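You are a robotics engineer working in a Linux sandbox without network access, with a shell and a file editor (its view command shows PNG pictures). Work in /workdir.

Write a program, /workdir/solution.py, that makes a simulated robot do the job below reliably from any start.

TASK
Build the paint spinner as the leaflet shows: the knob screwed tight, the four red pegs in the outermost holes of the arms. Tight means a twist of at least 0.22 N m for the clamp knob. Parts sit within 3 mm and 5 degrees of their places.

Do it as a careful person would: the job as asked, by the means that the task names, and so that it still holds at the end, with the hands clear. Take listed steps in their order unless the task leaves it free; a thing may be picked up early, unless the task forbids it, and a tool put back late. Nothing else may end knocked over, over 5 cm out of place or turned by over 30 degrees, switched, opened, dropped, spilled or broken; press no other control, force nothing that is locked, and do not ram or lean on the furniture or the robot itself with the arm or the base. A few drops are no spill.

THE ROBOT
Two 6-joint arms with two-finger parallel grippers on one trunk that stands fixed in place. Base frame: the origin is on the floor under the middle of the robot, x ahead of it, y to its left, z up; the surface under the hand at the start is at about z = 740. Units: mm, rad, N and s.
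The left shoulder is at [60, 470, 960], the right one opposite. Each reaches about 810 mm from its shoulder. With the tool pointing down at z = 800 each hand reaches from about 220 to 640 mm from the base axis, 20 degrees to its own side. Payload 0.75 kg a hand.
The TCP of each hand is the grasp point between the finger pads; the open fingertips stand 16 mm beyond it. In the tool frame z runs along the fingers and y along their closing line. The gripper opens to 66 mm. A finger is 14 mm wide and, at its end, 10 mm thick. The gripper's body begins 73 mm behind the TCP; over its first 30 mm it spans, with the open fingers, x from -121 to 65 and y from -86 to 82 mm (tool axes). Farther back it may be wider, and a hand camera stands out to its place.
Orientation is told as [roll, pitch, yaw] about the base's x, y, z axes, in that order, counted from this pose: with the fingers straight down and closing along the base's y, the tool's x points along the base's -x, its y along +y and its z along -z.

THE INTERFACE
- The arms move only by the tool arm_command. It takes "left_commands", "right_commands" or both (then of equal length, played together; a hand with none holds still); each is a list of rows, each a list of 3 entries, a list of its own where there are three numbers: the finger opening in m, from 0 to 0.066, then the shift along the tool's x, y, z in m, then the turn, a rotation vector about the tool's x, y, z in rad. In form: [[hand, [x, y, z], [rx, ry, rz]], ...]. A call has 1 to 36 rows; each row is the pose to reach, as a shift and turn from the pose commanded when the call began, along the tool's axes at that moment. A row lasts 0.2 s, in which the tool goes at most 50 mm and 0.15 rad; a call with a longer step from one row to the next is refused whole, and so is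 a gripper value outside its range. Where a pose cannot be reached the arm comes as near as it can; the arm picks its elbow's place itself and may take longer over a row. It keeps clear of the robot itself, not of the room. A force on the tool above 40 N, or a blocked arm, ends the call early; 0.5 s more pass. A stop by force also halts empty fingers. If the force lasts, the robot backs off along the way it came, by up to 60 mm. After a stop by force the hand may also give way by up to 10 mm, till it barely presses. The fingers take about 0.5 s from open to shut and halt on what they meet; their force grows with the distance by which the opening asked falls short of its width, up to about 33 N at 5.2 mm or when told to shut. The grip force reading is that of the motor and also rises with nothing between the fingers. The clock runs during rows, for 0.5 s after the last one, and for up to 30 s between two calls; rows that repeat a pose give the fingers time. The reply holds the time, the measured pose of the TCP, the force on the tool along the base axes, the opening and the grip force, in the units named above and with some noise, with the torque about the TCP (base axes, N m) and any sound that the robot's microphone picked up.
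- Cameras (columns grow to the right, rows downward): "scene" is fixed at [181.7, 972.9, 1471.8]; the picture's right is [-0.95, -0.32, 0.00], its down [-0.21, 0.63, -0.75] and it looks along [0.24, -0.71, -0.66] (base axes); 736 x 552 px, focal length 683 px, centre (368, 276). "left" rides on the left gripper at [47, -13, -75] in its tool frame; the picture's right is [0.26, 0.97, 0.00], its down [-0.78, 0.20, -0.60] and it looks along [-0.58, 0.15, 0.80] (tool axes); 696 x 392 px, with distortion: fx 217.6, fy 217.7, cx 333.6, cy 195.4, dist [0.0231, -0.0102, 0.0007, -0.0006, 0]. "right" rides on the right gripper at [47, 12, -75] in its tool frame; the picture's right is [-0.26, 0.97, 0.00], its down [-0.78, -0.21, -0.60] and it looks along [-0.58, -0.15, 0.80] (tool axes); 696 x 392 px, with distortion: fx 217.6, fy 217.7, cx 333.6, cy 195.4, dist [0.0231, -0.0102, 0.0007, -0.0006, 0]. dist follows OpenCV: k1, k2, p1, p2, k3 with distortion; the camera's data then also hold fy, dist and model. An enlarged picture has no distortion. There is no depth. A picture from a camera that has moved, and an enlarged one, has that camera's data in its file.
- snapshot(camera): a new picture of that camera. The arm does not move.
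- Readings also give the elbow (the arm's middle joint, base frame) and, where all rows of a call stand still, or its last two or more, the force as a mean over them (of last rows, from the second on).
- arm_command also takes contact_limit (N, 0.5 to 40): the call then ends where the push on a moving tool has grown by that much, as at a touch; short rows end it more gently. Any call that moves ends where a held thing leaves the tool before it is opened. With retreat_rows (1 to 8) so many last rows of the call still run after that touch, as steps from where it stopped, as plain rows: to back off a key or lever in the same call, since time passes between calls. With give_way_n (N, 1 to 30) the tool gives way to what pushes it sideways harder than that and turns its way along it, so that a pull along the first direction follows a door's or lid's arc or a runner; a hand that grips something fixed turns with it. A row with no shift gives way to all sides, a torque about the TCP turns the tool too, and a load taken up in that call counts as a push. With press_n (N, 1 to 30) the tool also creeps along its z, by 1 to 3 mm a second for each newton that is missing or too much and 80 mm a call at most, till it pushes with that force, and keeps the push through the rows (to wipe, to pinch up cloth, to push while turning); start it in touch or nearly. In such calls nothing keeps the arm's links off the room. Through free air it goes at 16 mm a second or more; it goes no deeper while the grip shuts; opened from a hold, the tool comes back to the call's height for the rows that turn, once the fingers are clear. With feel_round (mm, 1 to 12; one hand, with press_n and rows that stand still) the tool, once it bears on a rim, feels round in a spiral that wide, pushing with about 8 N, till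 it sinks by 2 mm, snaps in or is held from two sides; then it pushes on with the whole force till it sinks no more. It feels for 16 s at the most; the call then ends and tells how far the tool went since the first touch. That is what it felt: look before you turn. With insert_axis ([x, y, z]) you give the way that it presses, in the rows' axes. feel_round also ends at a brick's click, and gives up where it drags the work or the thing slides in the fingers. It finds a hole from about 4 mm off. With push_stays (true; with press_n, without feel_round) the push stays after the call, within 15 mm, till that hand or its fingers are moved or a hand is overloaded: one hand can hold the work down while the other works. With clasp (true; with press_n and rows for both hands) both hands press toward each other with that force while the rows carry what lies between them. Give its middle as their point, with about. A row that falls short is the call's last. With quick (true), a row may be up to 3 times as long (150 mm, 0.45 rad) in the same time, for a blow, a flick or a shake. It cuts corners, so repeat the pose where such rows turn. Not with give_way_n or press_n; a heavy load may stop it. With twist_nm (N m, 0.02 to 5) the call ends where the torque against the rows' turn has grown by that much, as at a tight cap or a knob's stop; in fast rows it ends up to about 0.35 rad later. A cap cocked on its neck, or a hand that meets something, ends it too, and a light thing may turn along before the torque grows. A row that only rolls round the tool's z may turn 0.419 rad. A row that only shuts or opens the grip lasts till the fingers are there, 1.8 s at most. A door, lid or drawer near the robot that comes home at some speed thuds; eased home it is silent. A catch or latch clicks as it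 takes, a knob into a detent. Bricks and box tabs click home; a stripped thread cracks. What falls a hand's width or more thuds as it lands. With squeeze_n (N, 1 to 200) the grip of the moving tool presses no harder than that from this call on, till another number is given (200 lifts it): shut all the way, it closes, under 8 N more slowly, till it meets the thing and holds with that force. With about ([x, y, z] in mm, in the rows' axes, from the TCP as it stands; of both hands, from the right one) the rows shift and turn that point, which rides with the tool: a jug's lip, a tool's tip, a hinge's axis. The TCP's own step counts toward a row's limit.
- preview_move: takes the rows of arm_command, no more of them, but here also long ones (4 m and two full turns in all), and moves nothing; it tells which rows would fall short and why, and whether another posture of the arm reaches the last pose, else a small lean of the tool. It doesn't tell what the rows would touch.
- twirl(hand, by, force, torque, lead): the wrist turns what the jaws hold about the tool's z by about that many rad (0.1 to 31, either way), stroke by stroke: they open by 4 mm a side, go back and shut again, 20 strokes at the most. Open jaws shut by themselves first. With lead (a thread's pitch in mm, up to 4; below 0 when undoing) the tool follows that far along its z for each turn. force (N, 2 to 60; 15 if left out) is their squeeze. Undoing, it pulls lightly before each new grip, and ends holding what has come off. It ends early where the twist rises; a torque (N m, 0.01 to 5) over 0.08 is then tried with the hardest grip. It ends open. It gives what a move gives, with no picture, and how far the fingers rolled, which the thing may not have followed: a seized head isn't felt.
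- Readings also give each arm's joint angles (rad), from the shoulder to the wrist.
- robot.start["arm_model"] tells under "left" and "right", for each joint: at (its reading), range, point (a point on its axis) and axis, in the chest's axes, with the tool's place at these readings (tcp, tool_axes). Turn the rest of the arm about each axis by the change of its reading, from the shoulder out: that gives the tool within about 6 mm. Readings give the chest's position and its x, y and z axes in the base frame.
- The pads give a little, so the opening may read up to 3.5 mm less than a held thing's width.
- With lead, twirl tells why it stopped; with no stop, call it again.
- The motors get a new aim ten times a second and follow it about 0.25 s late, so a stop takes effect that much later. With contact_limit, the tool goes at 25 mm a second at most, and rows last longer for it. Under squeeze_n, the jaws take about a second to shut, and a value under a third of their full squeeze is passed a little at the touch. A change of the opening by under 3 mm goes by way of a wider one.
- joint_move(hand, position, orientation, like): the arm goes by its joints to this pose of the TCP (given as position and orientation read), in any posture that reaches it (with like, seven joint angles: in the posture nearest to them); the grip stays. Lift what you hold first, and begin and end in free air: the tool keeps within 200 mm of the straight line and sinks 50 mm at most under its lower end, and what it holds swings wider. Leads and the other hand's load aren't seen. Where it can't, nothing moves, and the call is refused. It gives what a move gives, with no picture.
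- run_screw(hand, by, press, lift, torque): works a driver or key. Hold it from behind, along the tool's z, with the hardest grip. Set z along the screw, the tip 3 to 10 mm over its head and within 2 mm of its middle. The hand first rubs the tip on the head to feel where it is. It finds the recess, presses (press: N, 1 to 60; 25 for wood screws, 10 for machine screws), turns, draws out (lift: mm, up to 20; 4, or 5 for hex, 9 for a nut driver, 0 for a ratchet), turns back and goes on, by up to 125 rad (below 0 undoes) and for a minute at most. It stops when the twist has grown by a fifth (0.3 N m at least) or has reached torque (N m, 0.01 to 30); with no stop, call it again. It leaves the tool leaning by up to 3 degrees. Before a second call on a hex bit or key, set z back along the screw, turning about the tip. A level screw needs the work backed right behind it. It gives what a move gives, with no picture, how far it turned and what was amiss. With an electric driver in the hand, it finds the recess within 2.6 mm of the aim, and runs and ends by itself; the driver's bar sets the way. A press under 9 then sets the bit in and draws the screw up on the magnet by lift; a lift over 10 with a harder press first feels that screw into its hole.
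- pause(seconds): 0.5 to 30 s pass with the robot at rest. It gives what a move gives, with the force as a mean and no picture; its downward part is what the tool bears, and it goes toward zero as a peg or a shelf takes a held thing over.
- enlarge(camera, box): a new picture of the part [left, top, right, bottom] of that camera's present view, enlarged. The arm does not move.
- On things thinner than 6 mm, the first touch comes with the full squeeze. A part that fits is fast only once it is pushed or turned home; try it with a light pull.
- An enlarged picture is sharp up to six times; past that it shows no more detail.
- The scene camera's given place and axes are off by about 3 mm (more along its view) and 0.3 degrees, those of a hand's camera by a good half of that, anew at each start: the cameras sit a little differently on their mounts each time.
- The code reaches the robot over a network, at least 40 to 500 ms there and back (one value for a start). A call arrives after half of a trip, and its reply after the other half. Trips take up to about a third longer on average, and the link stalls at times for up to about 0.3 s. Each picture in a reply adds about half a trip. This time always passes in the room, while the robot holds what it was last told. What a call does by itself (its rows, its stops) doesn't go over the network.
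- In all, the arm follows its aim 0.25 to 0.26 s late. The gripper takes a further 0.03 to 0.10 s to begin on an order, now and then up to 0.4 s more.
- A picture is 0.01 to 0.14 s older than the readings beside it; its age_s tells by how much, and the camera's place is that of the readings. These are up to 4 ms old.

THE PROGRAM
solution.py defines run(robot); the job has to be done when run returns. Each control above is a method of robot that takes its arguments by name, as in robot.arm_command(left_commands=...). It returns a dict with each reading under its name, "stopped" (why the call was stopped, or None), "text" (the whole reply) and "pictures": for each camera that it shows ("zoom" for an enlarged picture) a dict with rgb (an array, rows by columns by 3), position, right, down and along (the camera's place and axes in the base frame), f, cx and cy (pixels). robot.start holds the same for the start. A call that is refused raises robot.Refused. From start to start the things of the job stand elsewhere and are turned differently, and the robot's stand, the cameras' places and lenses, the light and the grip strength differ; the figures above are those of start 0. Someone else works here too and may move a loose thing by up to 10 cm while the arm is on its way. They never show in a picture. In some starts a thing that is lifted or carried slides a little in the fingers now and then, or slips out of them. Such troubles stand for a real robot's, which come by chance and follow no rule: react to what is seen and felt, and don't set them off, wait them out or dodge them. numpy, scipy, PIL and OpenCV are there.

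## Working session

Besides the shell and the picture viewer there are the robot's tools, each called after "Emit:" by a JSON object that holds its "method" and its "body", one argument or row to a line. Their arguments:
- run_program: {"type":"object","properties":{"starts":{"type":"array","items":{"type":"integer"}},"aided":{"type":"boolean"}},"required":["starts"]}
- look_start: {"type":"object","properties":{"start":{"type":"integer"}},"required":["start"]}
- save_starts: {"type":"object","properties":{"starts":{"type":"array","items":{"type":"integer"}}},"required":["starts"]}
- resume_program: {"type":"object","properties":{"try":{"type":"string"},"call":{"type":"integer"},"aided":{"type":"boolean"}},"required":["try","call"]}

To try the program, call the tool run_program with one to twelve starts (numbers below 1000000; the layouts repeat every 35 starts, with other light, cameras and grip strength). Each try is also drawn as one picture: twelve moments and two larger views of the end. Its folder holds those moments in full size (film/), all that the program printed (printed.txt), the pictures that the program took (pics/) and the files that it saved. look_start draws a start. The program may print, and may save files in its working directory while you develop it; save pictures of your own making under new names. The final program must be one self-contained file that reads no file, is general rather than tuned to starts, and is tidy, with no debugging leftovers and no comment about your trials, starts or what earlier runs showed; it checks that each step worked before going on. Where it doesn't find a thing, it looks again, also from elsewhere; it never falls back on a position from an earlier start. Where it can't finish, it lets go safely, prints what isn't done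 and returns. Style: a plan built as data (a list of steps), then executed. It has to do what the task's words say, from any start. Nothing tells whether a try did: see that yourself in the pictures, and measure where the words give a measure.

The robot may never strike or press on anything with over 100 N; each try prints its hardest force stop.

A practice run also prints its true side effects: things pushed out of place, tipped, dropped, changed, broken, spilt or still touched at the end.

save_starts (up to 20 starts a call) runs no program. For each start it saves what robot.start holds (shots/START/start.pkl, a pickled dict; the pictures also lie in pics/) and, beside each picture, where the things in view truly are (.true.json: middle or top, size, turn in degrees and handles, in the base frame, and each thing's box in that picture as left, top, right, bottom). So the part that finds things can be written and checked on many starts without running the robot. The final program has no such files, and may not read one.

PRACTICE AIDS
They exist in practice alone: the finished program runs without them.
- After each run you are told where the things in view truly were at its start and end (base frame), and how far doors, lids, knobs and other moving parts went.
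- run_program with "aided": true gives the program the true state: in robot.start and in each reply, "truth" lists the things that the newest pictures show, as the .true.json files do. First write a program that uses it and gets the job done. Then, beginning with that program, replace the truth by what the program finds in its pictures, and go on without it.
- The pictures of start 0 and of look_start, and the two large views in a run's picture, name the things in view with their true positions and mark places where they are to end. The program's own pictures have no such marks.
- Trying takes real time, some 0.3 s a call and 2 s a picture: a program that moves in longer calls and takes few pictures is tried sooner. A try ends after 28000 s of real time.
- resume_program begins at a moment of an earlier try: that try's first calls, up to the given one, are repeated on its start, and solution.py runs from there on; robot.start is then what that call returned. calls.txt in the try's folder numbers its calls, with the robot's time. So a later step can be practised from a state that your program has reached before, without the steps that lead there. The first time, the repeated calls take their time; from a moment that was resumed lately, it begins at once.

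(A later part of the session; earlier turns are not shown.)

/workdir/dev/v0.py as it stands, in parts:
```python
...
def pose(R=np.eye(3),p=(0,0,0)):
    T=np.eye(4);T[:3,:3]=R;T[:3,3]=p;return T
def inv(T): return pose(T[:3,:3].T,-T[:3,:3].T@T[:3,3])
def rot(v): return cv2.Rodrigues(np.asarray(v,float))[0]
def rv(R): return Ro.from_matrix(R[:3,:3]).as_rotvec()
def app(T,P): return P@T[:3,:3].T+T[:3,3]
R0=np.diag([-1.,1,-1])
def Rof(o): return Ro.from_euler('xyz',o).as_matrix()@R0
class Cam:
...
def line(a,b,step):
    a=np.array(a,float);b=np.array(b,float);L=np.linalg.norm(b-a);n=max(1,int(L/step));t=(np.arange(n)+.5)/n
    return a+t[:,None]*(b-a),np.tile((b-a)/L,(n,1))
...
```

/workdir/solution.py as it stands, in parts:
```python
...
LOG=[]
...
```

View /workdir/tmp/cal0left.png

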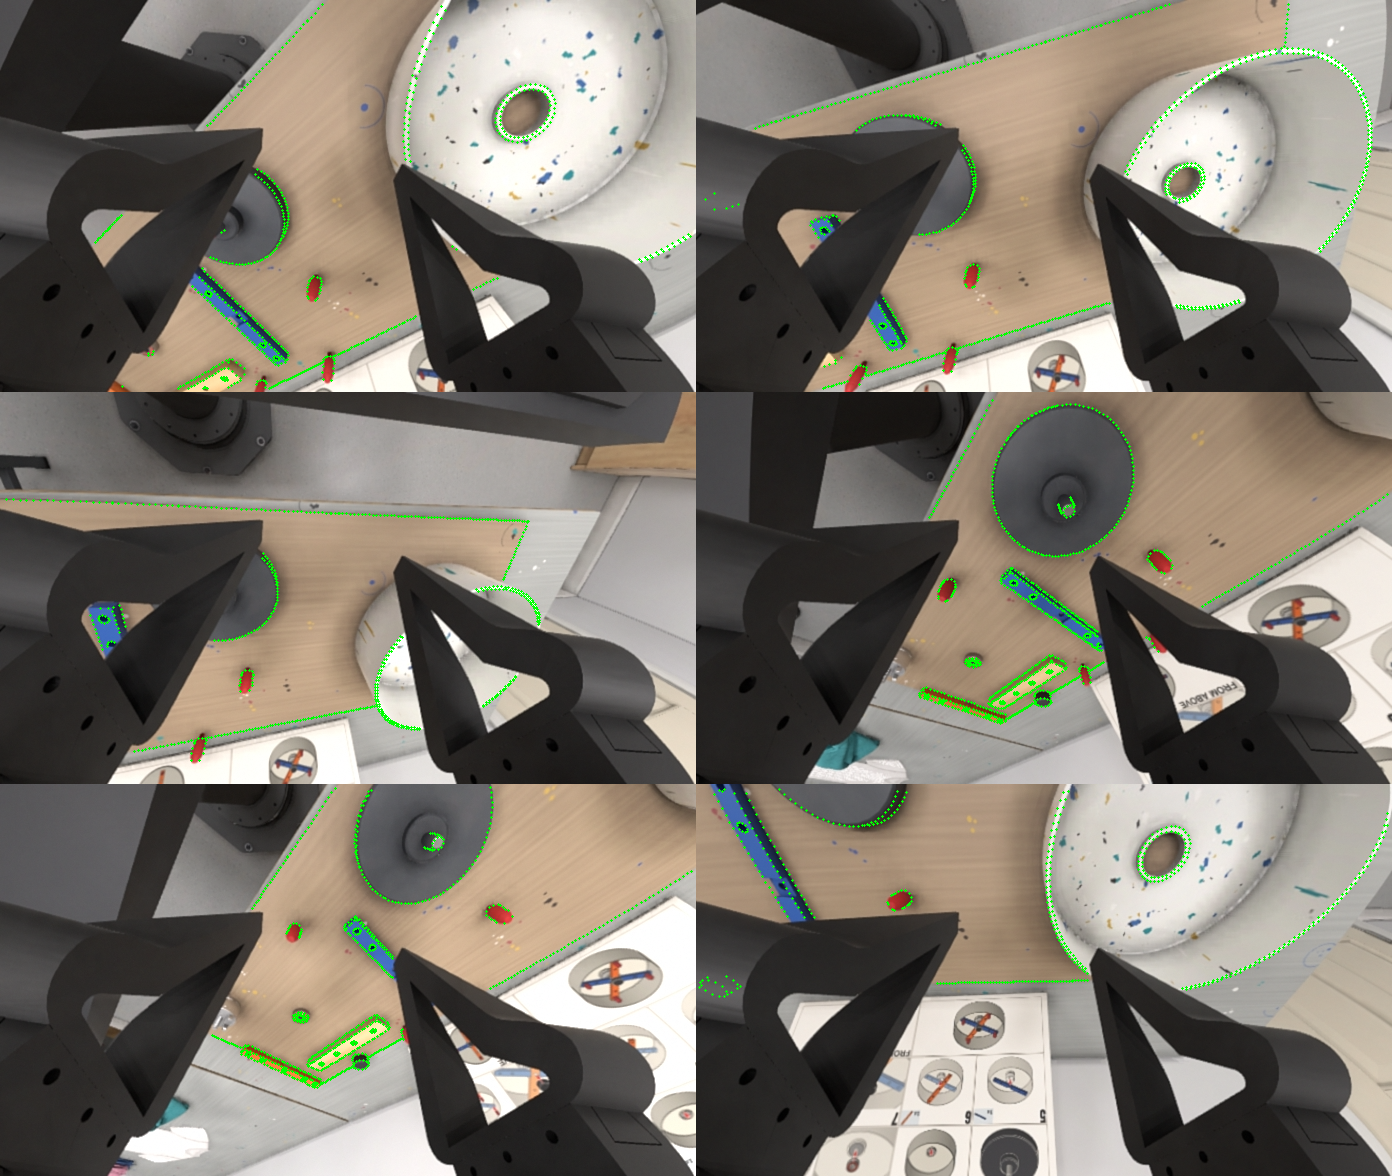

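```bash
cd /workdir; cat > dev/cal2.py <<'E'
import sys;sys.path.insert(0,'dev')
from v0 import *
OUT=pickle.load(open('tmp/cal.pkl','rb'))
J=[0,1,3,4,5,6]
def fk(am,q):
    T=np.eye(4);A=[];P=[]
    for j in J:
        a=np.array(am['axis'][j]);a/=np.linalg.norm(a);p=np.array(am['point'][j])+[0,0,960];A.append(T[:3,:3]@a);P.append(app(T,p))
        R=rot(a*(q[j]-am['at'][j]));T=T@pose(R,p-R@p)
    return np.array(A),np.array(P),T@pose(np.array(am['tool_axes']).T,np.array(am['tcp'])+[0,0,960])
for (s,h),res in OUT.items():
    st=pickle.load(open(f'shots/{s}/start.pkl','rb'));am=st['arm_model'][h]
    D=[]
    for r,Tr,Tc,q in res:
        if q<.7: continue
        A,P,Tf=fk(am,r[h+'_joint angles']);Tt=pose(Rof(r[h+'_orientation']),r[h+'_position'])
        G=np.array([np.cross(c-P[j],[0,0,-1])@A[j]/1000 for j,c in enumerate([P[0],(P[2]+2*P[4]+Tt[:3,3])/4,(2*P[4]+Tt[:3,3]+P[2])/4,(P[5]),(P[5]),P[5]])])
        D.append((A,P,Tt,Tr,Tc,G,Tf,r))
    if h=='left' and s==0: print('fk err',np.array([d[6][:3,3]-d[2][:3,3] for d in D]).std(0)); print(np.array([ (inv(d[2])@d[3])[:3,3] for d in D]).mean(0),(inv(D[0][2])@D[0][3]).round(4))
    def pred(x,d):
        A,P,Tt,Tr,Tc,G=d[:6];T=np.eye(4);dq=x[:6]+x[12:18]*G
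        for j in range(6):
            R=rot(A[j]*dq[j]);T=T@pose(R,P[j]-R@P[j])
        return pose(rot(x[21:24]),x[18:21])@T@Tt@pose(rot(x[9:12]),x[6:9])@inv(Tt)@Tr
    def f(x,sig):
        o=[]
        for d in D:
            Tp=pred(x,d);o+=list((Tp[:3,3]-d[4][:3,3])/.5)+list(np.degrees(rv(Tp@inv(d[4])))/.15)
        return np.r_[o,x/sig]
    e=1e-6
    for name,sig in(('offs',[.1]*6+[e]*18),('offs+mount',[.1]*6+[3]*3+[.004]*3+[e]*6+[1]*3+[.002]*3),('+grav',[.1]*6+[3]*3+[.004]*3+[.1]*6+[1]*3+[.002]*3),('+free mount',[.1]*6+[10]*3+[.1]*3+[.1]*6+[1]*3+[.002]*3)):
        sig=np.array(sig);r=least_squares(f,np.zeros(24),args=(sig,),x_scale=sig,loss='soft_l1');R=r.fun[:-24].reshape(-1,6)*[.5,.5,.5,.15,.15,.15]
        x=r.x;print(s,h,name,len(D),'rms',R.std(0),'dq',np.degrees(x[:6]),'mount',x[6:9],np.degrees(x[9:12]),'g',np.degrees(x[12:18])[[1,2,4]])
E
python3 dev/cal2.py
```

```text
fk err [0.23 0.24 0.34]
[ 47.28 -12.09 -75.4 ] [[  0.26  -0.78  -0.57  47.65]
 [  0.97   0.21   0.15 -12.1 ]
 [ -0.    -0.59   0.8  -75.33]
 [  0.     0.     0.     1.  ]]
0 left offs 22 rms [1.17 0.46 1.29 0.09 0.2  0.07] dq [ 0.18 -0.71  0.53 -0.04 -0.5  -2.13] mount [ 0.  0. -0.] [ 0. -0.  0.] g [0. 0. 0.]
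0 left offs+mount 22 rms [0.69 0.37 1.02 0.09 0.19 0.07] dq [ 0.08 -0.09  0.21  0.   -0.87 -2.28] mount [ 1.63  0.69 -3.13] [-0.06  0.09  0.01] g [ 0. -0. -0.]
0 left +grav 22 rms [0.69 0.37 1.04 0.07 0.18 0.07] dq [ 0.07 -0.11  0.11  0.02 -0.92 -2.3 ] mount [ 1.61  0.71 -3.44] [-0.08  0.1   0.01] g [ 0.05  0.64 -2.27]
0 left +free mount 22 rms [0.68 0.37 1.04 0.07 0.18 0.08] dq [ 0.07 -0.08  0.11  0.03 -0.95 -0.38] mount [ 1.64  0.78 -3.56] [-0.09  0.11  1.93] g [ 0.02  0.62 -2.43]
0 right offs 22 rms [1.17 1.08 0.8  0.21 0.17 0.13] dq [-1.63 -0.97  1.27  4.58 -1.36 -2.41] mount [ 0. -0.  0.] [-0.  0. -0.] g [ 0. -0. -0.]
0 right offs+mount 22 rms [0.77 0.98 0.78 0.15 0.19 0.1 ] dq [-1.27 -0.68  0.76  4.26 -1.12 -1.91] mount [-0.14  0.61 -0.16] [-0.2   0.03  0.  ] g [ 0. -0. -0.]
0 right +grav 22 rms [0.78 0.98 0.78 0.14 0.17 0.1 ] dq [-1.27 -0.9   0.82  4.29 -1.11 -1.91] mount [-0.08  0.55 -0.44] [-0.16  0.04  0.  ] g [ 0.41  0.03 -2.89]
0 right +free mount 22 rms [0.78 0.98 0.78 0.14 0.17 0.1 ] dq [-1.28 -0.89  0.82  4.28 -1.12 -1.89] mount [-0.07  0.58 -0.46] [-0.17  0.04 -0.03] g [ 0.4   0.08 -2.88]
4 left offs 22 rms [1.34 1.25 0.71 0.19 0.22 0.11] dq [-2.52 -0.01 -0.25  5.99  0.79 -0.23] mount [-0. -0. -0.] [0. 0. 0.] g [-0. -0. -0.]
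4 left offs+mount 22 rms [0.91 0.93 0.77 0.13 0.22 0.09] dq [-2.07 -0.19 -0.17  5.88  0.89  0.38] mount [-0.88 -1.01 -0.66] [-0.01  0.05 -0.  ] g [-0.  0. -0.]
4 left +grav 22 rms [0.9  0.94 0.76 0.13 0.21 0.09] dq [-2.08 -0.02 -0.44  5.89  0.79  0.36] mount [-0.88 -1.06 -0.89] [-0.02  0.06 -0.  ] g [-0.3   1.46 -1.7 ]
4 left +free mount 22 rms [0.9  0.94 0.76 0.12 0.21 0.09] dq [-2.08 -0.01 -0.45  5.89  0.78  0.35] mount [-0.87 -1.09 -0.94] [-0.02  0.07  0.  ] g [-0.31  1.49 -1.76]
4 right offs 22 rms [0.76 0.86 1.27 0.14 0.2  0.09] dq [ 0.67 -0.13 -0.05 -0.66 -0.52  4.46] mount [ 0.  0. -0.] [ 0. -0.  0.] g [0. 0. 0.]
4 right offs+mount 22 rms [0.56 0.61 0.62 0.13 0.15 0.05] dq [ 0.15  0.58 -0.23 -0.43 -0.89  3.9 ] mount [ 0.43  0.14 -3.07] [-0.01 -0.13  0.  ] g [ 0.  0. -0.]
4 right +grav 22 rms [0.57 0.6  0.59 0.12 0.15 0.05] dq [ 0.15  0.76 -0.65 -0.42 -1.02  3.88] mount [ 0.37  0.08 -3.61] [ 0.01 -0.12  0.  ] g [-0.33  2.3  -3.33]
4 right +free mount 22 rms [0.58 0.6  0.58 0.12 0.15 0.05] dq [ 0.15  0.81 -0.66 -0.42 -1.01  3.22] mount [ 0.36  0.1  -3.81] [ 0.01 -0.14  0.67] g [-0.37  2.25 -3.5 ]
6 left offs 22 rms [0.57 1.09 0.74 0.18 0.17 0.07] dq [ 0.31  0.16 -0.7  -1.13  1.11  0.37] mount [ 0.  0. -0.] [-0.  0. -0.] g [-0.  0.  0.]
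6 left offs+mount 22 rms [0.49 0.61 0.67 0.15 0.12 0.08] dq [ 0.42 -0.04 -0.31 -1.12  0.73  0.46] mount [ 1.26 -0.22 -1.93] [-0.16  0.09  0.  ] g [-0. -0. -0.]
6 left +grav 22 rms [0.49 0.61 0.65 0.13 0.11 0.09] dq [ 0.42  0.24 -0.48 -1.08  0.55  0.43] mount [ 1.23 -0.19 -2.46] [-0.2   0.09  0.  ] g [-0.54  1.13 -2.7 ]
6 left +free mount 22 rms [0.5  0.6  0.65 0.12 0.11 0.09] dq [ 0.42  0.26 -0.48 -1.06  0.52  0.76] mount [ 1.28 -0.17 -2.59] [-0.22  0.1   0.34] g [-0.57  1.13 -2.91]
6 right offs 22 rms [0.72 1.07 0.47 0.15 0.08 0.06] dq [-0.27  0.33 -0.78  0.25  0.92  2.37] mount [-0. -0. -0.] [-0.  0.  0.] g [-0. -0.  0.]
6 right offs+mount 22 rms [0.39 0.62 0.47 0.13 0.08 0.06] dq [-0.26 -0.05 -0.08  0.23  0.45  2.37] mount [-1.06 -1.15 -0.66] [-0.09  0.12  0.  ] g [-0. -0. -0.]
6 right +grav 22 rms [0.38 0.63 0.48 0.12 0.08 0.06] dq [-0.26  0.14 -0.05  0.24  0.36  2.36] mount [-1.07 -1.16 -1.08] [-0.08  0.12  0.  ] g [-0.31 -0.08 -1.52]
6 right +free mount 22 rms [0.38 0.63 0.48 0.12 0.08 0.06] dq [-0.26  0.15 -0.07  0.23  0.34  1.02] mount [-1.04 -1.19 -1.12] [-0.09  0.13  1.35] g [-0.33  0.   -1.62]
```

```bash
cd /workdir; cat > dev/cal3.py <<'E'
import sys;sys.path.insert(0,'dev')
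from v0 import *
OUT=pickle.load(open('tmp/cal.pkl','rb'))
exec(open('dev/cal2.py').read().split("OUT=pickle")[1].split("for (s,h)")[0].split('\n',1)[1])
for (s,h),res in OUT.items():
    st=pickle.load(open(f'shots/{s}/start.pkl','rb'));am=st['arm_model'][h]
    D=[];qp=np.array(st[h+'_joint angles'])
    for r,Tr,Tc,q in res:
        qq=np.array(r[h+'_joint angles']);S=np.clip((qq-qp)[J]/.02,-1,1);qp=qq
        if q<.7: continue
        A,P,Tf=fk(am,r[h+'_joint angles']);Tt=pose(Rof(r[h+'_orientation']),r[h+'_position'])
        G=np.array([np.cross(c-P[j],[0,0,-1])@A[j]/1000 for j,c in enumerate([P[0],(P[2]+2*P[4]+Tt[:3,3])/4,(2*P[4]+Tt[:3,3]+P[2])/4,(P[5]),(P[5]),P[5]])])
        D.append((A,P,Tt,Tr,Tc,G,S,r))
    def pred(x,d):
        A,P,Tt,Tr,Tc,G,S=d[:7];T=np.eye(4);dq=x[:6]+x[12:18]*G+x[24:30]*S;dq[4]+=x[30]*np.tanh(G[4]/.01)
        for j in range(6):
            R=rot(A[j]*dq[j]);T=T@pose(R,P[j]-R@P[j])
        return pose(rot(x[21:24]),x[18:21])@T@Tt@pose(rot(x[9:12]),x[6:9])@inv(Tt)@Tr
    def f(x,sig):
        o=[]
        for d in D:
            Tp=pred(x,d);o+=list((Tp[:3,3]-d[4][:3,3])/.5)+list(np.degrees(rv(Tp@inv(d[4])))/.15)
        return np.r_[o,x/sig]
    sig=np.array([.1]*6+[3]*3+[.004]*3+[.1]*6+[1]*3+[.002]*3+[.02]*7);r=least_squares(f,np.zeros(31),args=(sig,),x_scale=sig,loss='soft_l1');R=r.fun[:-31].reshape(-1,6)*[.5,.5,.5,.15,.15,.15]
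    x=r.x;print(s,h,'rms',R.std(0),'dq',np.degrees(x[:6]),'mount',x[6:9],np.degrees(x[9:12]),'g',np.degrees(x[12:18])[[1,2,4]],'bl',np.degrees(x[24:]))
E
python3 dev/cal3.py; python3 - <<'E'
import pickle,numpy as np,cv2
L=pickle.load(open('/workdir/runs/005_start0/log.pkl','rb'))
ims=[l[2]['rgb'] for l in L if l[3]=='fing' and l[0]=='left']
print([l[1]['left_opening'] for l in L if l[3]=='fing' and l[0]=='left'])
z=[l[2]['rgb'] for l in L if l[3]=='zoom'][0]
ims.append(cv2.resize(z,(696,392)))
ims=[(255*(i/255.)**.6).astype(np.uint8) for i in ims]
cv2.imwrite('/workdir/tmp/a.png',np.vstack([np.hstack(ims[i*2:i*2+2]) for i in range(3)])[...,::-1])
E
```

```text
0 left rms [0.7  0.32 1.04 0.07 0.17 0.08] dq [ 0.08 -0.04  0.06  0.02 -0.9  -2.29] mount [ 1.5   0.71 -3.49] [-0.08  0.1   0.01] g [ 0.02  0.59 -6.82] bl [-0.02 -0.    0.    0.01 -0.04 -0.    0.13]
0 right rms [0.76 0.98 0.75 0.13 0.17 0.1 ] dq [-1.26 -0.99  0.69  4.3  -1.09 -1.92] mount [-0.02  0.58 -0.35] [-0.15  0.04 -0.  ] g [ 0.62  0.64 -2.16] bl [ 0.01 -0.01  0.02 -0.03  0.03 -0.04 -0.02]
4 left rms [0.91 0.95 0.74 0.13 0.21 0.09] dq [-2.07  0.02 -0.44  5.89  0.75  0.34] mount [-0.93 -1.01 -1.  ] [-0.01  0.06  0.  ] g [-0.34  1.4  -1.21] bl [-0.01 -0.02 -0.02  0.06 -0.02 -0.02 -0.05]
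4 right rms [0.53 0.51 0.57 0.12 0.15 0.05] dq [ 0.16  0.83 -0.62 -0.41 -1.19  3.88] mount [ 0.42  0.05 -3.86] [ 0.01 -0.1   0.  ] g [-0.33  2.5  -2.76] bl [-0.01 -0.08 -0.07  0.06 -0.04  0.   -0.06]
6 left rms [0.5  0.57 0.66 0.13 0.11 0.09] dq [ 0.41  0.3  -0.62 -1.07  0.53  0.43] mount [ 1.19 -0.32 -2.61] [-0.2  0.1  0. ] g [-0.54  1.64 -2.04] bl [-0.02  0.    0.03  0.    0.   -0.01 -0.03]
6 right rms [0.31 0.63 0.52 0.11 0.07 0.06] dq [-0.27  0.04  0.18  0.23  0.3   2.36] mount [-1.26 -1.17 -1.14] [-0.1  0.1  0. ] g [-0.22 -0.55 -0.29] bl [ 0.02 -0.03 -0.06 -0.05 -0.05  0.   -0.05]
[66.0, 48.1, 31.9, 15.9, 0.3]
```

View /workdir/tmp/a.png

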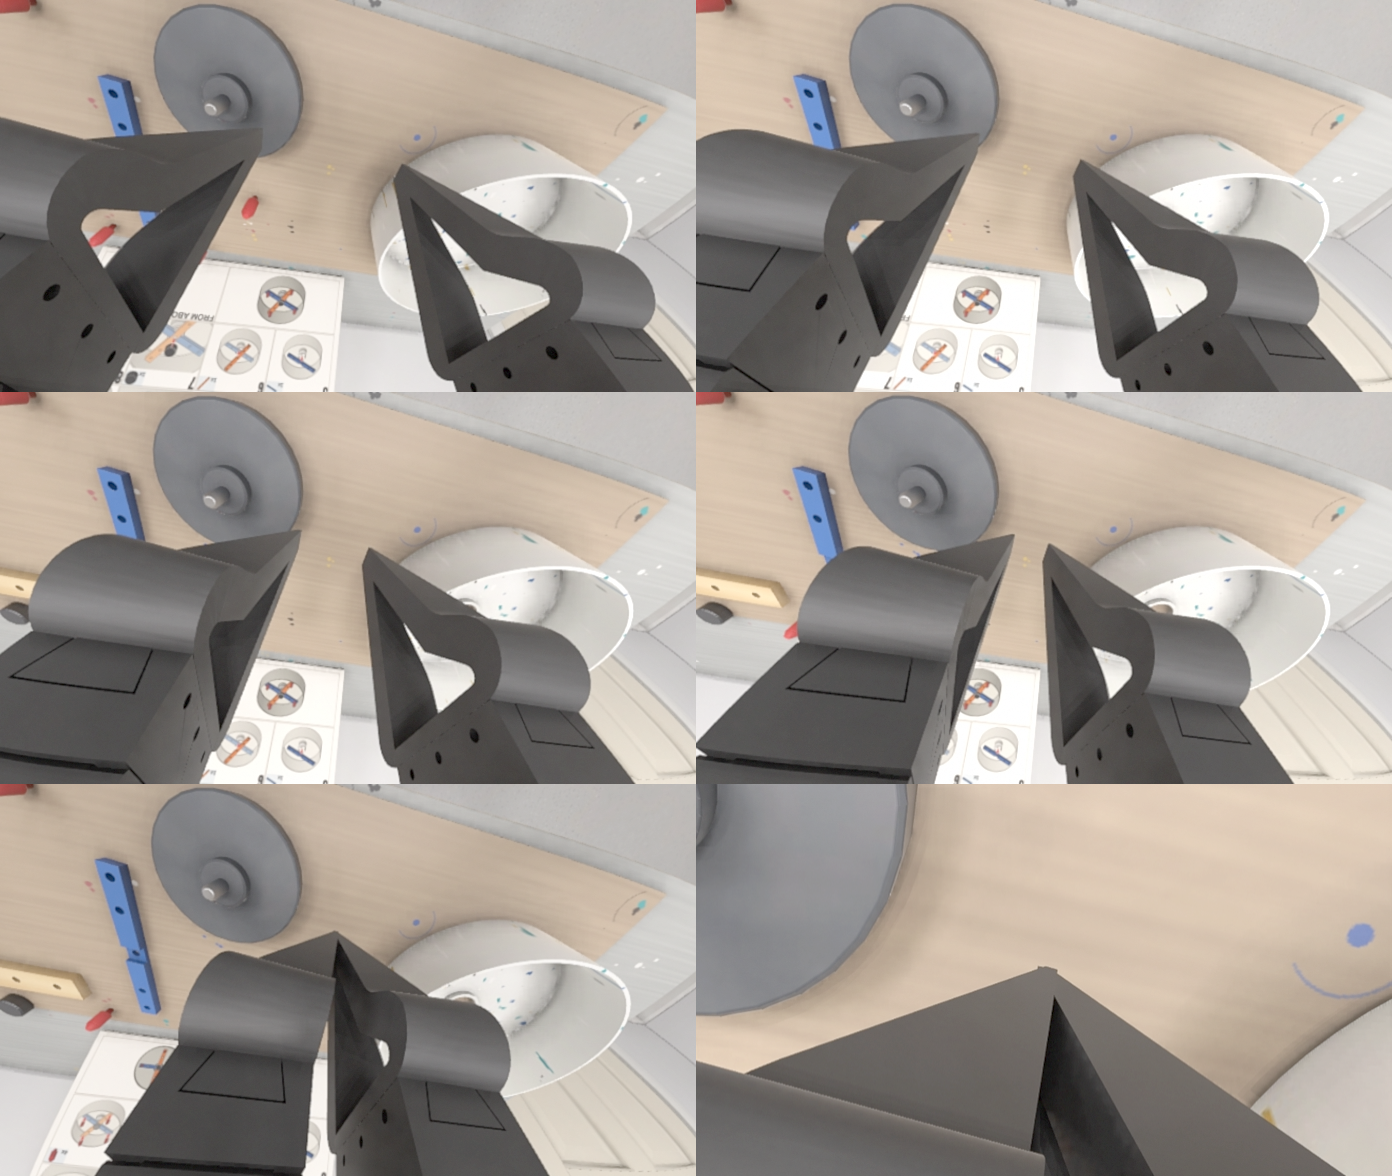

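```bash
cd /workdir
cat > dev/fr.py <<'E'
import sys;sys.path.insert(0,'dev')
from v0 import *
exec(open('dev/cal2.py').read().split("OUT=pickle")[1].split("for (s,h)")[0].split('\n',1)[1])
def ik(am,T,q):
    q=np.array(q,float)
    for _ in range(10):
        A,P,Tf=fk(am,q);Jm=np.vstack([np.cross(A,Tf[:3,3]-P).T,A.T]);q[J]+=np.linalg.solve(Jm,np.r_[T[:3,3]-Tf[:3,3],rv(T@inv(Tf))])
    return q
for s in(0,4,6):
    L=pickle.load(open(f'runs/005_start{s}/log.pkl','rb'));st=L[0][1];rng=np.random.default_rng(1)
    for h,sg in(('left',1),('right',-1)):
        S=[l for l in L if l[0]==h and l[3]=='cal'];am=st['arm_model'][h];E=[];D=[];G=[];qp=None
        for k in range(22):
            while True:
                p=np.array([rng.uniform(260,470),sg*rng.uniform(-20,330),rng.uniform(890,960)])
                if np.hypot(p[0]-60,p[1]-sg*470)<560:break
            az=np.arctan2(p[1]-sg*470,p[0]-60)
            lean=rng.choice([0,0,0.3,0.6,-0.3]); yaw=np.clip(az+rng.uniform(-1.2,1.2),-1.3,1.3)
            R=(Ro.from_rotvec(lean*np.array([np.sin(az),-np.cos(az),0]))*Ro.from_euler('z',yaw)).as_matrix()@R0
            r=S[k][1];qm=ik(am,pose(Rof(r[h+'_orientation']),r[h+'_position']),r[h+'_joint angles']);qc=ik(am,pose(R,p),qm)
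            if qp is not None:
                qb=ik(am,pose(Rp@rot(.9*rv(Rp.T@R)),.9*p+.1*pp),qm)
                E.append((qc-qm)[J]);D.append((qc-qb)[J])
            qp=qm;Rp=R;pp=p
        E=np.array(E)*1000;D=np.array(D)*1000
        print(s,h,' | '.join('%5.1f±%.1f %5.1f±%.1f'%(E[D[:,j]>3,j].mean(),E[D[:,j]>3,j].std(),E[D[:,j]<-3,j].mean(),E[D[:,j]<-3,j].std()) if j!=3 else '%.1f±%.1f'%(E[:,j].mean(),E[:,j].std()) for j in range(6)))
        if s==0 and h=='left': print(np.c_[E,D].round(1))
print({k:v for k,v in st['arm_model']['left'].items() if k in('at','point','axis','tcp')})
for s in range(6):
    st=pickle.load(open(f'shots/{s}/start.pkl','rb'))
    for h in('left','right'):
        c=Cam(st['pictures'][h]);T=inv(pose(Rof(st[h+'_orientation']),st[h+'_position']))@c.T;am=st['arm_model'][h]
        A,P,Tf=fk(am,[0]*7)
        print(s,h,T[:3,3],np.degrees(rv(T)),'zero pose',P[1:].ravel().round(1),Tf[:3,3].round(1))
print(A.round(3),Tf.round(3))
E
python3 dev/fr.py
```

```text
0 left   0.3±3.3   0.3±3.2 |  11.7±4.4 -18.0±5.9 |   5.2±4.8  -9.5±6.4 | 2.0±8.8 |   5.5±3.0  -2.8±5.4 |  -0.3±11.5  -3.1±6.3
[[   1.4  -14.7  -13.4   -2.     8.2    7.4   13.1    0.8   -7.8    0.1    8.    56.8]
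 [   5.1  -16.8    2.1    4.1    4.6    6.4   24.9  -11.4   12.5    0.9    0.6   59.4]
 [  -2.9   11.2   -5.2    6.3    0.5   -8.7   -0.7   21.7  -23.5   12.5  -27.3 -104.1]
 [   3.3   13.    -6.     4.7    2.3    7.2   11.4   11.9  -33.8    0.    21.9   18.6]
 [   5.1   12.4  -18.5   -6.8   11.7    9.8  -67.    18.2  -26.7    0.     8.6   12.7]
 [  -1.4    7.7  -12.5    7.9    3.    -8.    55.7   34.1  -52.4   -1.    -9.4  -49. ]
 [  -1.2  -11.9   -0.8   -1.     2.6    4.3  -56.9  -11.6   22.2    6.3   -2.6  111. ]
 [  -2.3   18.4  -11.5    2.1    7.3   -8.6   42.8   19.8  -23.1   -4.5   34.5  -59.4]
 [  -3.9   14.8  -11.9    0.3    7.     0.3  -26.1   41.2  -62.8    0.    21.6   54.7]
 [   3.5  -18.2    0.1    0.2    5.3   -2.6   16.2  -13.2    8.1   -0.     5.1   -3.8]
 [   0.1  -19.4    7.7   -2.7   -6.1    4.7  -24.9   -0.8   15.7   -0.   -14.9   -5.6]
 [  -5.9   11.8  -17.2   15.     4.4  -14.4   46.5   22.3  -26.5  -24.8  -55.7   25.5]
 [  -5.3   14.9  -15.     1.     8.3  -12.5   -6.7   76.5 -106.7  -27.1  116.8  -42.9]
 [   1.2  -13.2    1.9   -0.2   -3.4    0.3  -55.5  -47.2   68.9   20.4  -81.3  -27.9]
 [   2.4   10.5   -5.   -10.5    3.     7.2   -8.7   18.   -23.7   -7.8   34.9  -30.5]
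 [   2.2    0.3    5.7   -0.6    1.8    1.8   22.7  146.7 -282.7    8.1  166.1   36.7]
 [   0.3  -30.3   13.9   -1.5   -5.7   -1.4  -30.3  -41.9   57.     3.7  -44.9   -9.4]
 [   0.5  -17.9    9.    -3.8    1.    -8.5   35.6   -3.1   28.    -7.2    1.9  -84.9]
 [  -0.1   10.6   -3.3    1.3    2.6    2.7    2.7    9.   -13.3   -0.     4.4   32.8]
 [  -3.5  -17.2    7.9   33.2  -12.3  -29.    48.4    0.7   28.7  -90.2 -119.3  139.6]
 [   3.7   15.3   -9.6   -6.1    3.5    4.1  -34.3   16.1  -28.5  -26.5   67.4  -31.1]]
0 right   1.2±2.2  -1.4±2.9 |  11.6±11.5 -18.2±5.0 |   5.9±3.1 -10.9±5.2 | -0.5±7.7 |   6.9±3.1  -2.5±3.2 |   1.6±4.1  -5.6±6.7
4 left   1.3±3.1  -1.2±2.5 |  14.6±6.9 -22.4±8.2 |   7.4±5.8 -11.3±12.5 | 0.8±8.7 |   4.2±8.3  -4.1±5.7 |   3.9±11.4  -1.6±5.2
4 right   3.2±2.2  -1.4±2.7 |   5.4±10.0 -24.0±7.8 |   7.1±4.2  -4.0±6.3 | -3.0±5.5 |  -0.0±5.1  -4.6±4.3 |   3.2±3.2  -2.3±5.7
6 left   3.2±1.6  -1.6±1.9 |  10.4±3.0 -20.7±3.5 |   7.1±1.8  -7.4±3.5 | -3.6±5.4 |   2.7±2.5  -5.2±4.5 |   4.7±4.7  -1.0±2.8
6 right   3.4±1.8  -0.9±1.5 |   9.2±9.5 -17.9±6.4 |   4.5±3.2  -7.3±4.9 | -6.2±5.7 |   2.4±4.3  -1.9±3.7 |   6.0±5.2  -0.8±3.8
{'at': [0.88488, 0.185, 0.0, 1.4591, 0.0007, 1.51146, 0.88401], 'point': [[60.0, 470.0, -48.0], [60.0, 470.0, 0.0], [60.0, 470.0, 0.0], [132.0, 382.0, 283.9], [258.4, 227.6, 269.3], [321.5, 150.4, 261.9], [320.5, 151.5, 157.2]], 'axis': [[0.0, 0.0, -1.0], [0.7739, 0.6333, 0.0], [0.0, 0.0, 0.0], [0.7739, 0.6333, 0.0], [-0.6316, 0.7718, 0.0733], [0.7739, 0.6334, -0.0006], [0.0094, -0.0105, 0.9999]], 'tcp': [319.7, 152.5, 62.2]}
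0 left [ 47.3  -11.82 -75.29] [-31.28 -23.93  72.52] zero pose [  60.   470.   960.   119.6  470.  1260.   119.6  470.  1460.   119.7  470.  1559.9  119.6  469.9 1664.7] [ 119.5  469.9 1759.7]
0 right [ 47.85  12.57 -75.22] [-25.75 -33.25 100.9 ] zero pose [  60.  -470.   960.   119.6 -470.  1260.   119.6 -470.  1460.   119.6 -470.  1559.9  119.6 -470.  1664.7] [ 119.5 -470.  1759.7]
1 left [ 47.63 -12.15 -75.29] [-31.11 -24.06  72.46] zero pose [  60.   470.   960.   119.5  470.  1259.9  119.6  470.  1460.   119.6  470.  1560.   119.6  470.  1664.7] [ 119.5  470.  1759.7]
1 right [ 47.3   11.48 -75.2 ] [-25.6  -33.39 100.71] zero pose [  60.  -470.   960.   119.5 -470.  1260.   119.5 -470.  1460.1  119.6 -470.  1560.1  119.6 -470.  1664.8] [ 119.5 -470.  1759.8]
2 left [ 46.65 -13.07 -75.22] [-31.1  -23.93  72.44] zero pose [  60.   470.   960.   119.5  470.  1260.   119.6  470.  1460.   119.5  470.  1560.1  119.6  470.  1664.9] [ 119.6  470.  1759.8]
2 right [ 46.65  13.77 -75.07] [-25.66 -33.32 100.87] zero pose [  60.  -470.   960.   119.6 -470.  1259.9  119.6 -470.  1460.   119.5 -470.  1560.   119.6 -470.  1664.7] [ 119.5 -470.1 1759.7]
3 left [ 46.9  -12.85 -75.36] [-31.17 -24.06  72.51] zero pose [  60.   470.   960.   119.5  470.  1260.   119.5  470.  1460.   119.6  470.  1560.   119.6  470.  1664.7] [ 119.5  470.  1759.7]
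3 right [ 46.98  13.15 -75.2 ] [-25.74 -33.4  100.8 ] zero pose [  60.  -470.   960.   119.6 -469.9 1260.   119.6 -469.9 1460.   119.6 -469.9 1560.   119.5 -470.  1664.7] [ 119.4 -470.  1759.7]
4 left [ 47.78 -11.97 -75.46] [-31.14 -23.99  72.46] zero pose [  60.   470.   960.   119.6  470.  1260.   119.6  470.  1460.1  119.6  469.9 1560.   119.6  470.  1664.8] [ 119.5  470.1 1759.8]
4 right [ 47.5   11.37 -74.95] [-25.76 -33.33 100.76] zero pose [  60.  -470.   960.   119.5 -470.  1260.   119.5 -470.  1460.   119.5 -470.  1560.1  119.5 -470.  1664.9] [ 119.5 -470.  1759.9]
5 left [ 47.35 -13.39 -75.53] [-31.17 -23.92  72.43] zero pose [  60.   470.   960.   119.5  470.1 1260.   119.5  470.  1460.   119.6  470.  1560.   119.7  470.  1664.7] [ 119.7  470.  1759.7]
5 right [ 46.06  12.02 -74.87] [-25.76 -33.36 100.82] zero pose [  60.  -470.   960.   119.5 -470.  1260.   119.5 -470.  1460.   119.5 -470.  1560.   119.5 -470.  1664.8] [ 119.4 -470.  1759.7]
[[ 0.  0.  1.]
 [-0.  1.  0.]
 [-0.  1. -0.]
 [-0.  0.  1.]
 [-0.  1. -0.]
 [-0. -0.  1.]] [[   1.     -0.     -0.    119.41]
 [   0.      1.     -0.   -469.96]
 [   0.      0.      1.   1759.67]
 [   0.      0.      0.      1.  ]]
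```

```bash
cd /workdir; cat > dev/kin0.py <<'E'
import pickle, numpy as np, cv2
from scipy.spatial.transform import Rotation as Ro
np.set_printoptions(precision=1,suppress=True,linewidth=200)
def pose(R=np.eye(3),p=(0,0,0)):
    T=np.eye(4);T[:3,:3]=R;T[:3,3]=p;return T
def inv(T): return pose(T[:3,:3].T,-T[:3,:3].T@T[:3,3])
def rot(v): return cv2.Rodrigues(np.asarray(v,float))[0]
def rv(R): return Ro.from_matrix(R[:3,:3]).as_rotvec()
def app(T,P): return P@T[:3,:3].T+T[:3,3]
R0=np.diag([-1.,1,-1])
def Rof(o): return Ro.from_euler('xyz',o).as_matrix()@R0
def Rz(a): c,s=np.cos(a),np.sin(a);return np.array([[c,-s,0],[s,c,0],[0,0,1]])
def Ry(a): c,s=np.cos(a),np.sin(a);return np.array([[c,0,s],[0,1,0],[-s,0,c]])
SH={'left':np.array([60.,470,960]),'right':np.array([60.,-470,960])}
def fk(h,q):
    R=Rz(q[0])@Ry(q[1]);p=SH[h]+R@[59.55,0,300];R=R@Ry(q[2]);p=p+R[:,2]*300;R=R@Rz(q[3])@Ry(q[4])@Rz(q[5]);return pose(R,p+R[:,2]*199.7)
def ik(h,T):
    W=T[:3,3]-199.7*T[:3,2]-SH[h];a=np.arctan2(W[1],W[0]);r=np.hypot(W[0],W[1]);d=np.linalg.norm(W);L1=np.hypot(59.55,300);b=np.arctan2(59.55,300)
    e=np.arccos(np.clip((d*d-L1*L1-9e4)/(600*L1),-1,1));u=np.arctan2(r,W[2])-np.arctan2(300*np.sin(e),L1+300*np.cos(e))
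    M=(Rz(a)@Ry(u+e)).T@T[:3,:3]
    return np.array([a,u-b,e+b,np.arctan2(M[1,2],M[0,2]),np.arccos(np.clip(M[2,2],-1,1)),np.arctan2(M[2,1],-M[2,0])])
E
cat dev/kin0.py > solution.py; cat >> solution.py <<'E'
def run(robot):
    h='left';C=pose(Rof(robot.start[h+'_orientation']),robot.start[h+'_position']);LOG=[]
    print(ik(h,C).round(3).tolist(),robot.start[h+'_joint angles'])
    def go(T,n=1,hold=0):
        nonlocal C
        D=inv(C)@T;rows=[[.066,list(D[:3,3]/1000*min(1,k/n)),list(rv(D)*min(1,k/n))] for k in range(1,n+1+hold)]
        r=robot.arm_command(**{h+'_commands':rows});C=T;return rd(r)
    def rd(r):
        q=ik(h,pose(Rof(r[h+'_orientation']),r[h+'_position']));LOG.append((r['time_s'],ik(h,C),q,r[h+'_contact_force'],r[h+'_moment']));return q
    for P in([380,300,900],[500,150,880]):
        T=pose(R0,P);r=robot.joint_move(hand=h,position=P,orientation=[0,0,0]);C=T;rd(r);q0=ik(h,T)
        for k in range(5): rd(robot.pause(seconds=1))
        st=np.array([1,4,2,2,2,2])*1e-3
        for k in list(range(1,10))+list(range(8,-10,-1))+list(range(-8,1)):
            go(fk(h,q0+st*k))
        for k in range(3): rd(robot.pause(seconds=2))
        for k in(8,-8,8,0,-8,0):
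            go(fk(h,q0+st*k),2);rd(robot.pause(seconds=1))
    pickle.dump(LOG,open('log.pkl','wb'))
E
python3 - <<'E'
import pickle,numpy as np,cv2
o=[]
for s in range(12):
    st=pickle.load(open(f'/workdir/shots/{s}/start.pkl','rb'));im=st['pictures']['left']['rgb']
    o.append(cv2.resize(im[115:185,235:425],None,fx=2.5,fy=2.5,interpolation=cv2.INTER_CUBIC))
for im in o: im[35,:]=(0,255,0);im[:,67]=(0,255,0);im[:,417]=(0,255,0)
cv2.imwrite('/workdir/tmp/a.png',np.vstack([np.hstack(o[i*3:i*3+3]) for i in range(4)])[...,::-1])
E
```

```text
(no output)
```

Emit:
{"method": "run_program", "body": {
  "starts": [0]
}}

```text
start 0: the program ran to its end; ended at 129 s after 114 calls; force stops 0; side effects: none; picture: runs/006_start0/film.png
truly, at the start (base frame, mm): spinner foot middle [351.0, 153.0, 777.0], turned 6.0 degrees; splash bowl middle [455.0, 456.0, 788.0], turned 16.0 degrees; ball bearing middle [421.0, -148.0, 751.0], turned -161.0 degrees; spinner hub middle [310.0, -215.0, 772.0], turned 97.0 degrees; blue spinner arm middle [468.0, 30.0, 752.0], turned 175.0 degrees; orange spinner arm middle [495.0, -312.0, 752.0], turned -3.0 degrees; carrier peg middle [485.0, 169.0, 766.0], turned 154.0 degrees; carrier peg middle [590.0, -44.0, 766.0], turned -94.0 degrees; carrier peg middle [314.0, -14.0, 766.0], turned 11.0 degrees; carrier peg middle [610.0, 87.0, 766.0], turned -25.0 degrees; clamp knob middle [605.0, -177.0, 755.0], turned 69.0 degrees; spinner board middle [441.0, 133.0, 743.0], turned -91.0 degrees; peg holder middle [541.0, -159.0, 753.0], turned -91.0 degrees; spinner leaflet middle [747.0, 127.0, 873.0], turned -89.0 degrees
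truly, at the end (base frame, mm): spinner foot middle [351.0, 153.0, 777.0], turned 6.0 degrees; splash bowl middle [455.0, 456.0, 788.0], turned 16.0 degrees; ball bearing middle [421.0, -148.0, 751.0], turned -161.0 degrees; spinner hub middle [310.0, -215.0, 772.0], turned 97.0 degrees; blue spinner arm middle [468.0, 30.0, 752.0], turned 175.0 degrees; orange spinner arm middle [495.0, -312.0, 752.0], turned -3.0 degrees; carrier peg middle [485.0, 169.0, 766.0], turned 154.0 degrees; carrier peg middle [590.0, -44.0, 766.0], turned -94.0 degrees; carrier peg middle [314.0, -14.0, 766.0], turned 11.0 degrees; carrier peg middle [610.0, 87.0, 766.0], turned -25.0 degrees; clamp knob middle [605.0, -177.0, 755.0], turned 69.0 degrees; spinner board middle [441.0, 133.0, 743.0], turned -91.0 degrees; spinner leaflet middle [747.0, 127.0, 873.0], turned -89.0 degrees; peg holder middle [541.0, -159.0, 753.0], turned -91.0 degrees
[-0.751, 0.32, 1.458, -0.001, 1.378, -0.749] [0.752, 0.319, 0.0, 1.459, 0.0, 1.377, 0.749]
```

View /workdir/tmp/a.png

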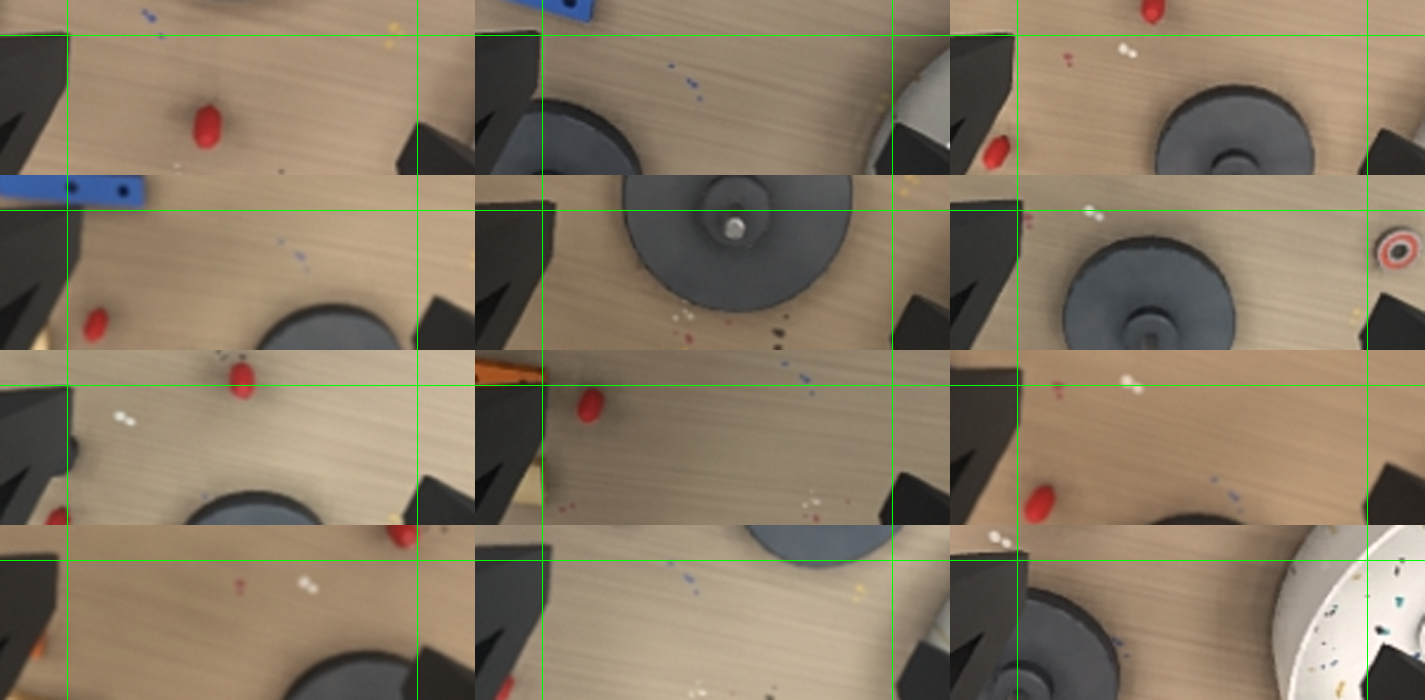

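```bash
cd /workdir; cat > dev/plot.py <<'E'
import numpy as np,cv2
def plot(series,w=640,h=260,title=''):
    im=np.full((h,w,3),255,np.uint8);X=np.concatenate([s[0] for s in series]);Y=np.concatenate([s[1] for s in series])
    x0,x1,y0,y1=X.min(),X.max(),Y.min(),Y.max();y1+=1e-9
    f=lambda x,y:(int(40+(x-x0)/(x1-x0)*(w-50)),int(h-15-(y-y0)/(y1-y0)*(h-30)))
    for y in np.linspace(y0,y1,5): cv2.line(im,f(x0,y),f(x1,y),(220,220,220));cv2.putText(im,'%.1f'%y,(0,f(x0,y)[1]),0,.35,(0,0,0))
    for s,c in zip(series,[(0,0,255),(255,0,0),(0,150,0),(0,0,0),(200,0,200),(0,150,200)]):
        P=[f(x,y) for x,y in zip(*s)];cv2.polylines(im,[np.array(P)],False,c,1,cv2.LINE_AA)
        for p in P: cv2.circle(im,p,2,c,-1)
    cv2.putText(im,title,(60,12),0,.45,(0,0,0));return im
E
python3 - <<'E'
import sys;sys.path.insert(0,'/workdir/dev')
from plot import *
import pickle
L=pickle.load(open('/workdir/runs/006_start0/log.pkl','rb'));n=len(L)//2
o=[]
for j in range(6):
    row=[]
    for S in(L[:n],L[n:]):
        c=np.array([l[1][j] for l in S]);q=np.array([l[2][j] for l in S]);i=np.arange(n)
        row.append(plot([(i,(c-c[0])*1e3),(i,(q-c[0])*1e3)],w=760,h=210,title=f'j{j+1}'))
    o.append(np.hstack(row))
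cv2.imwrite('/workdir/tmp/a.png',np.vstack(o))
E
```

```text
(no output)
```

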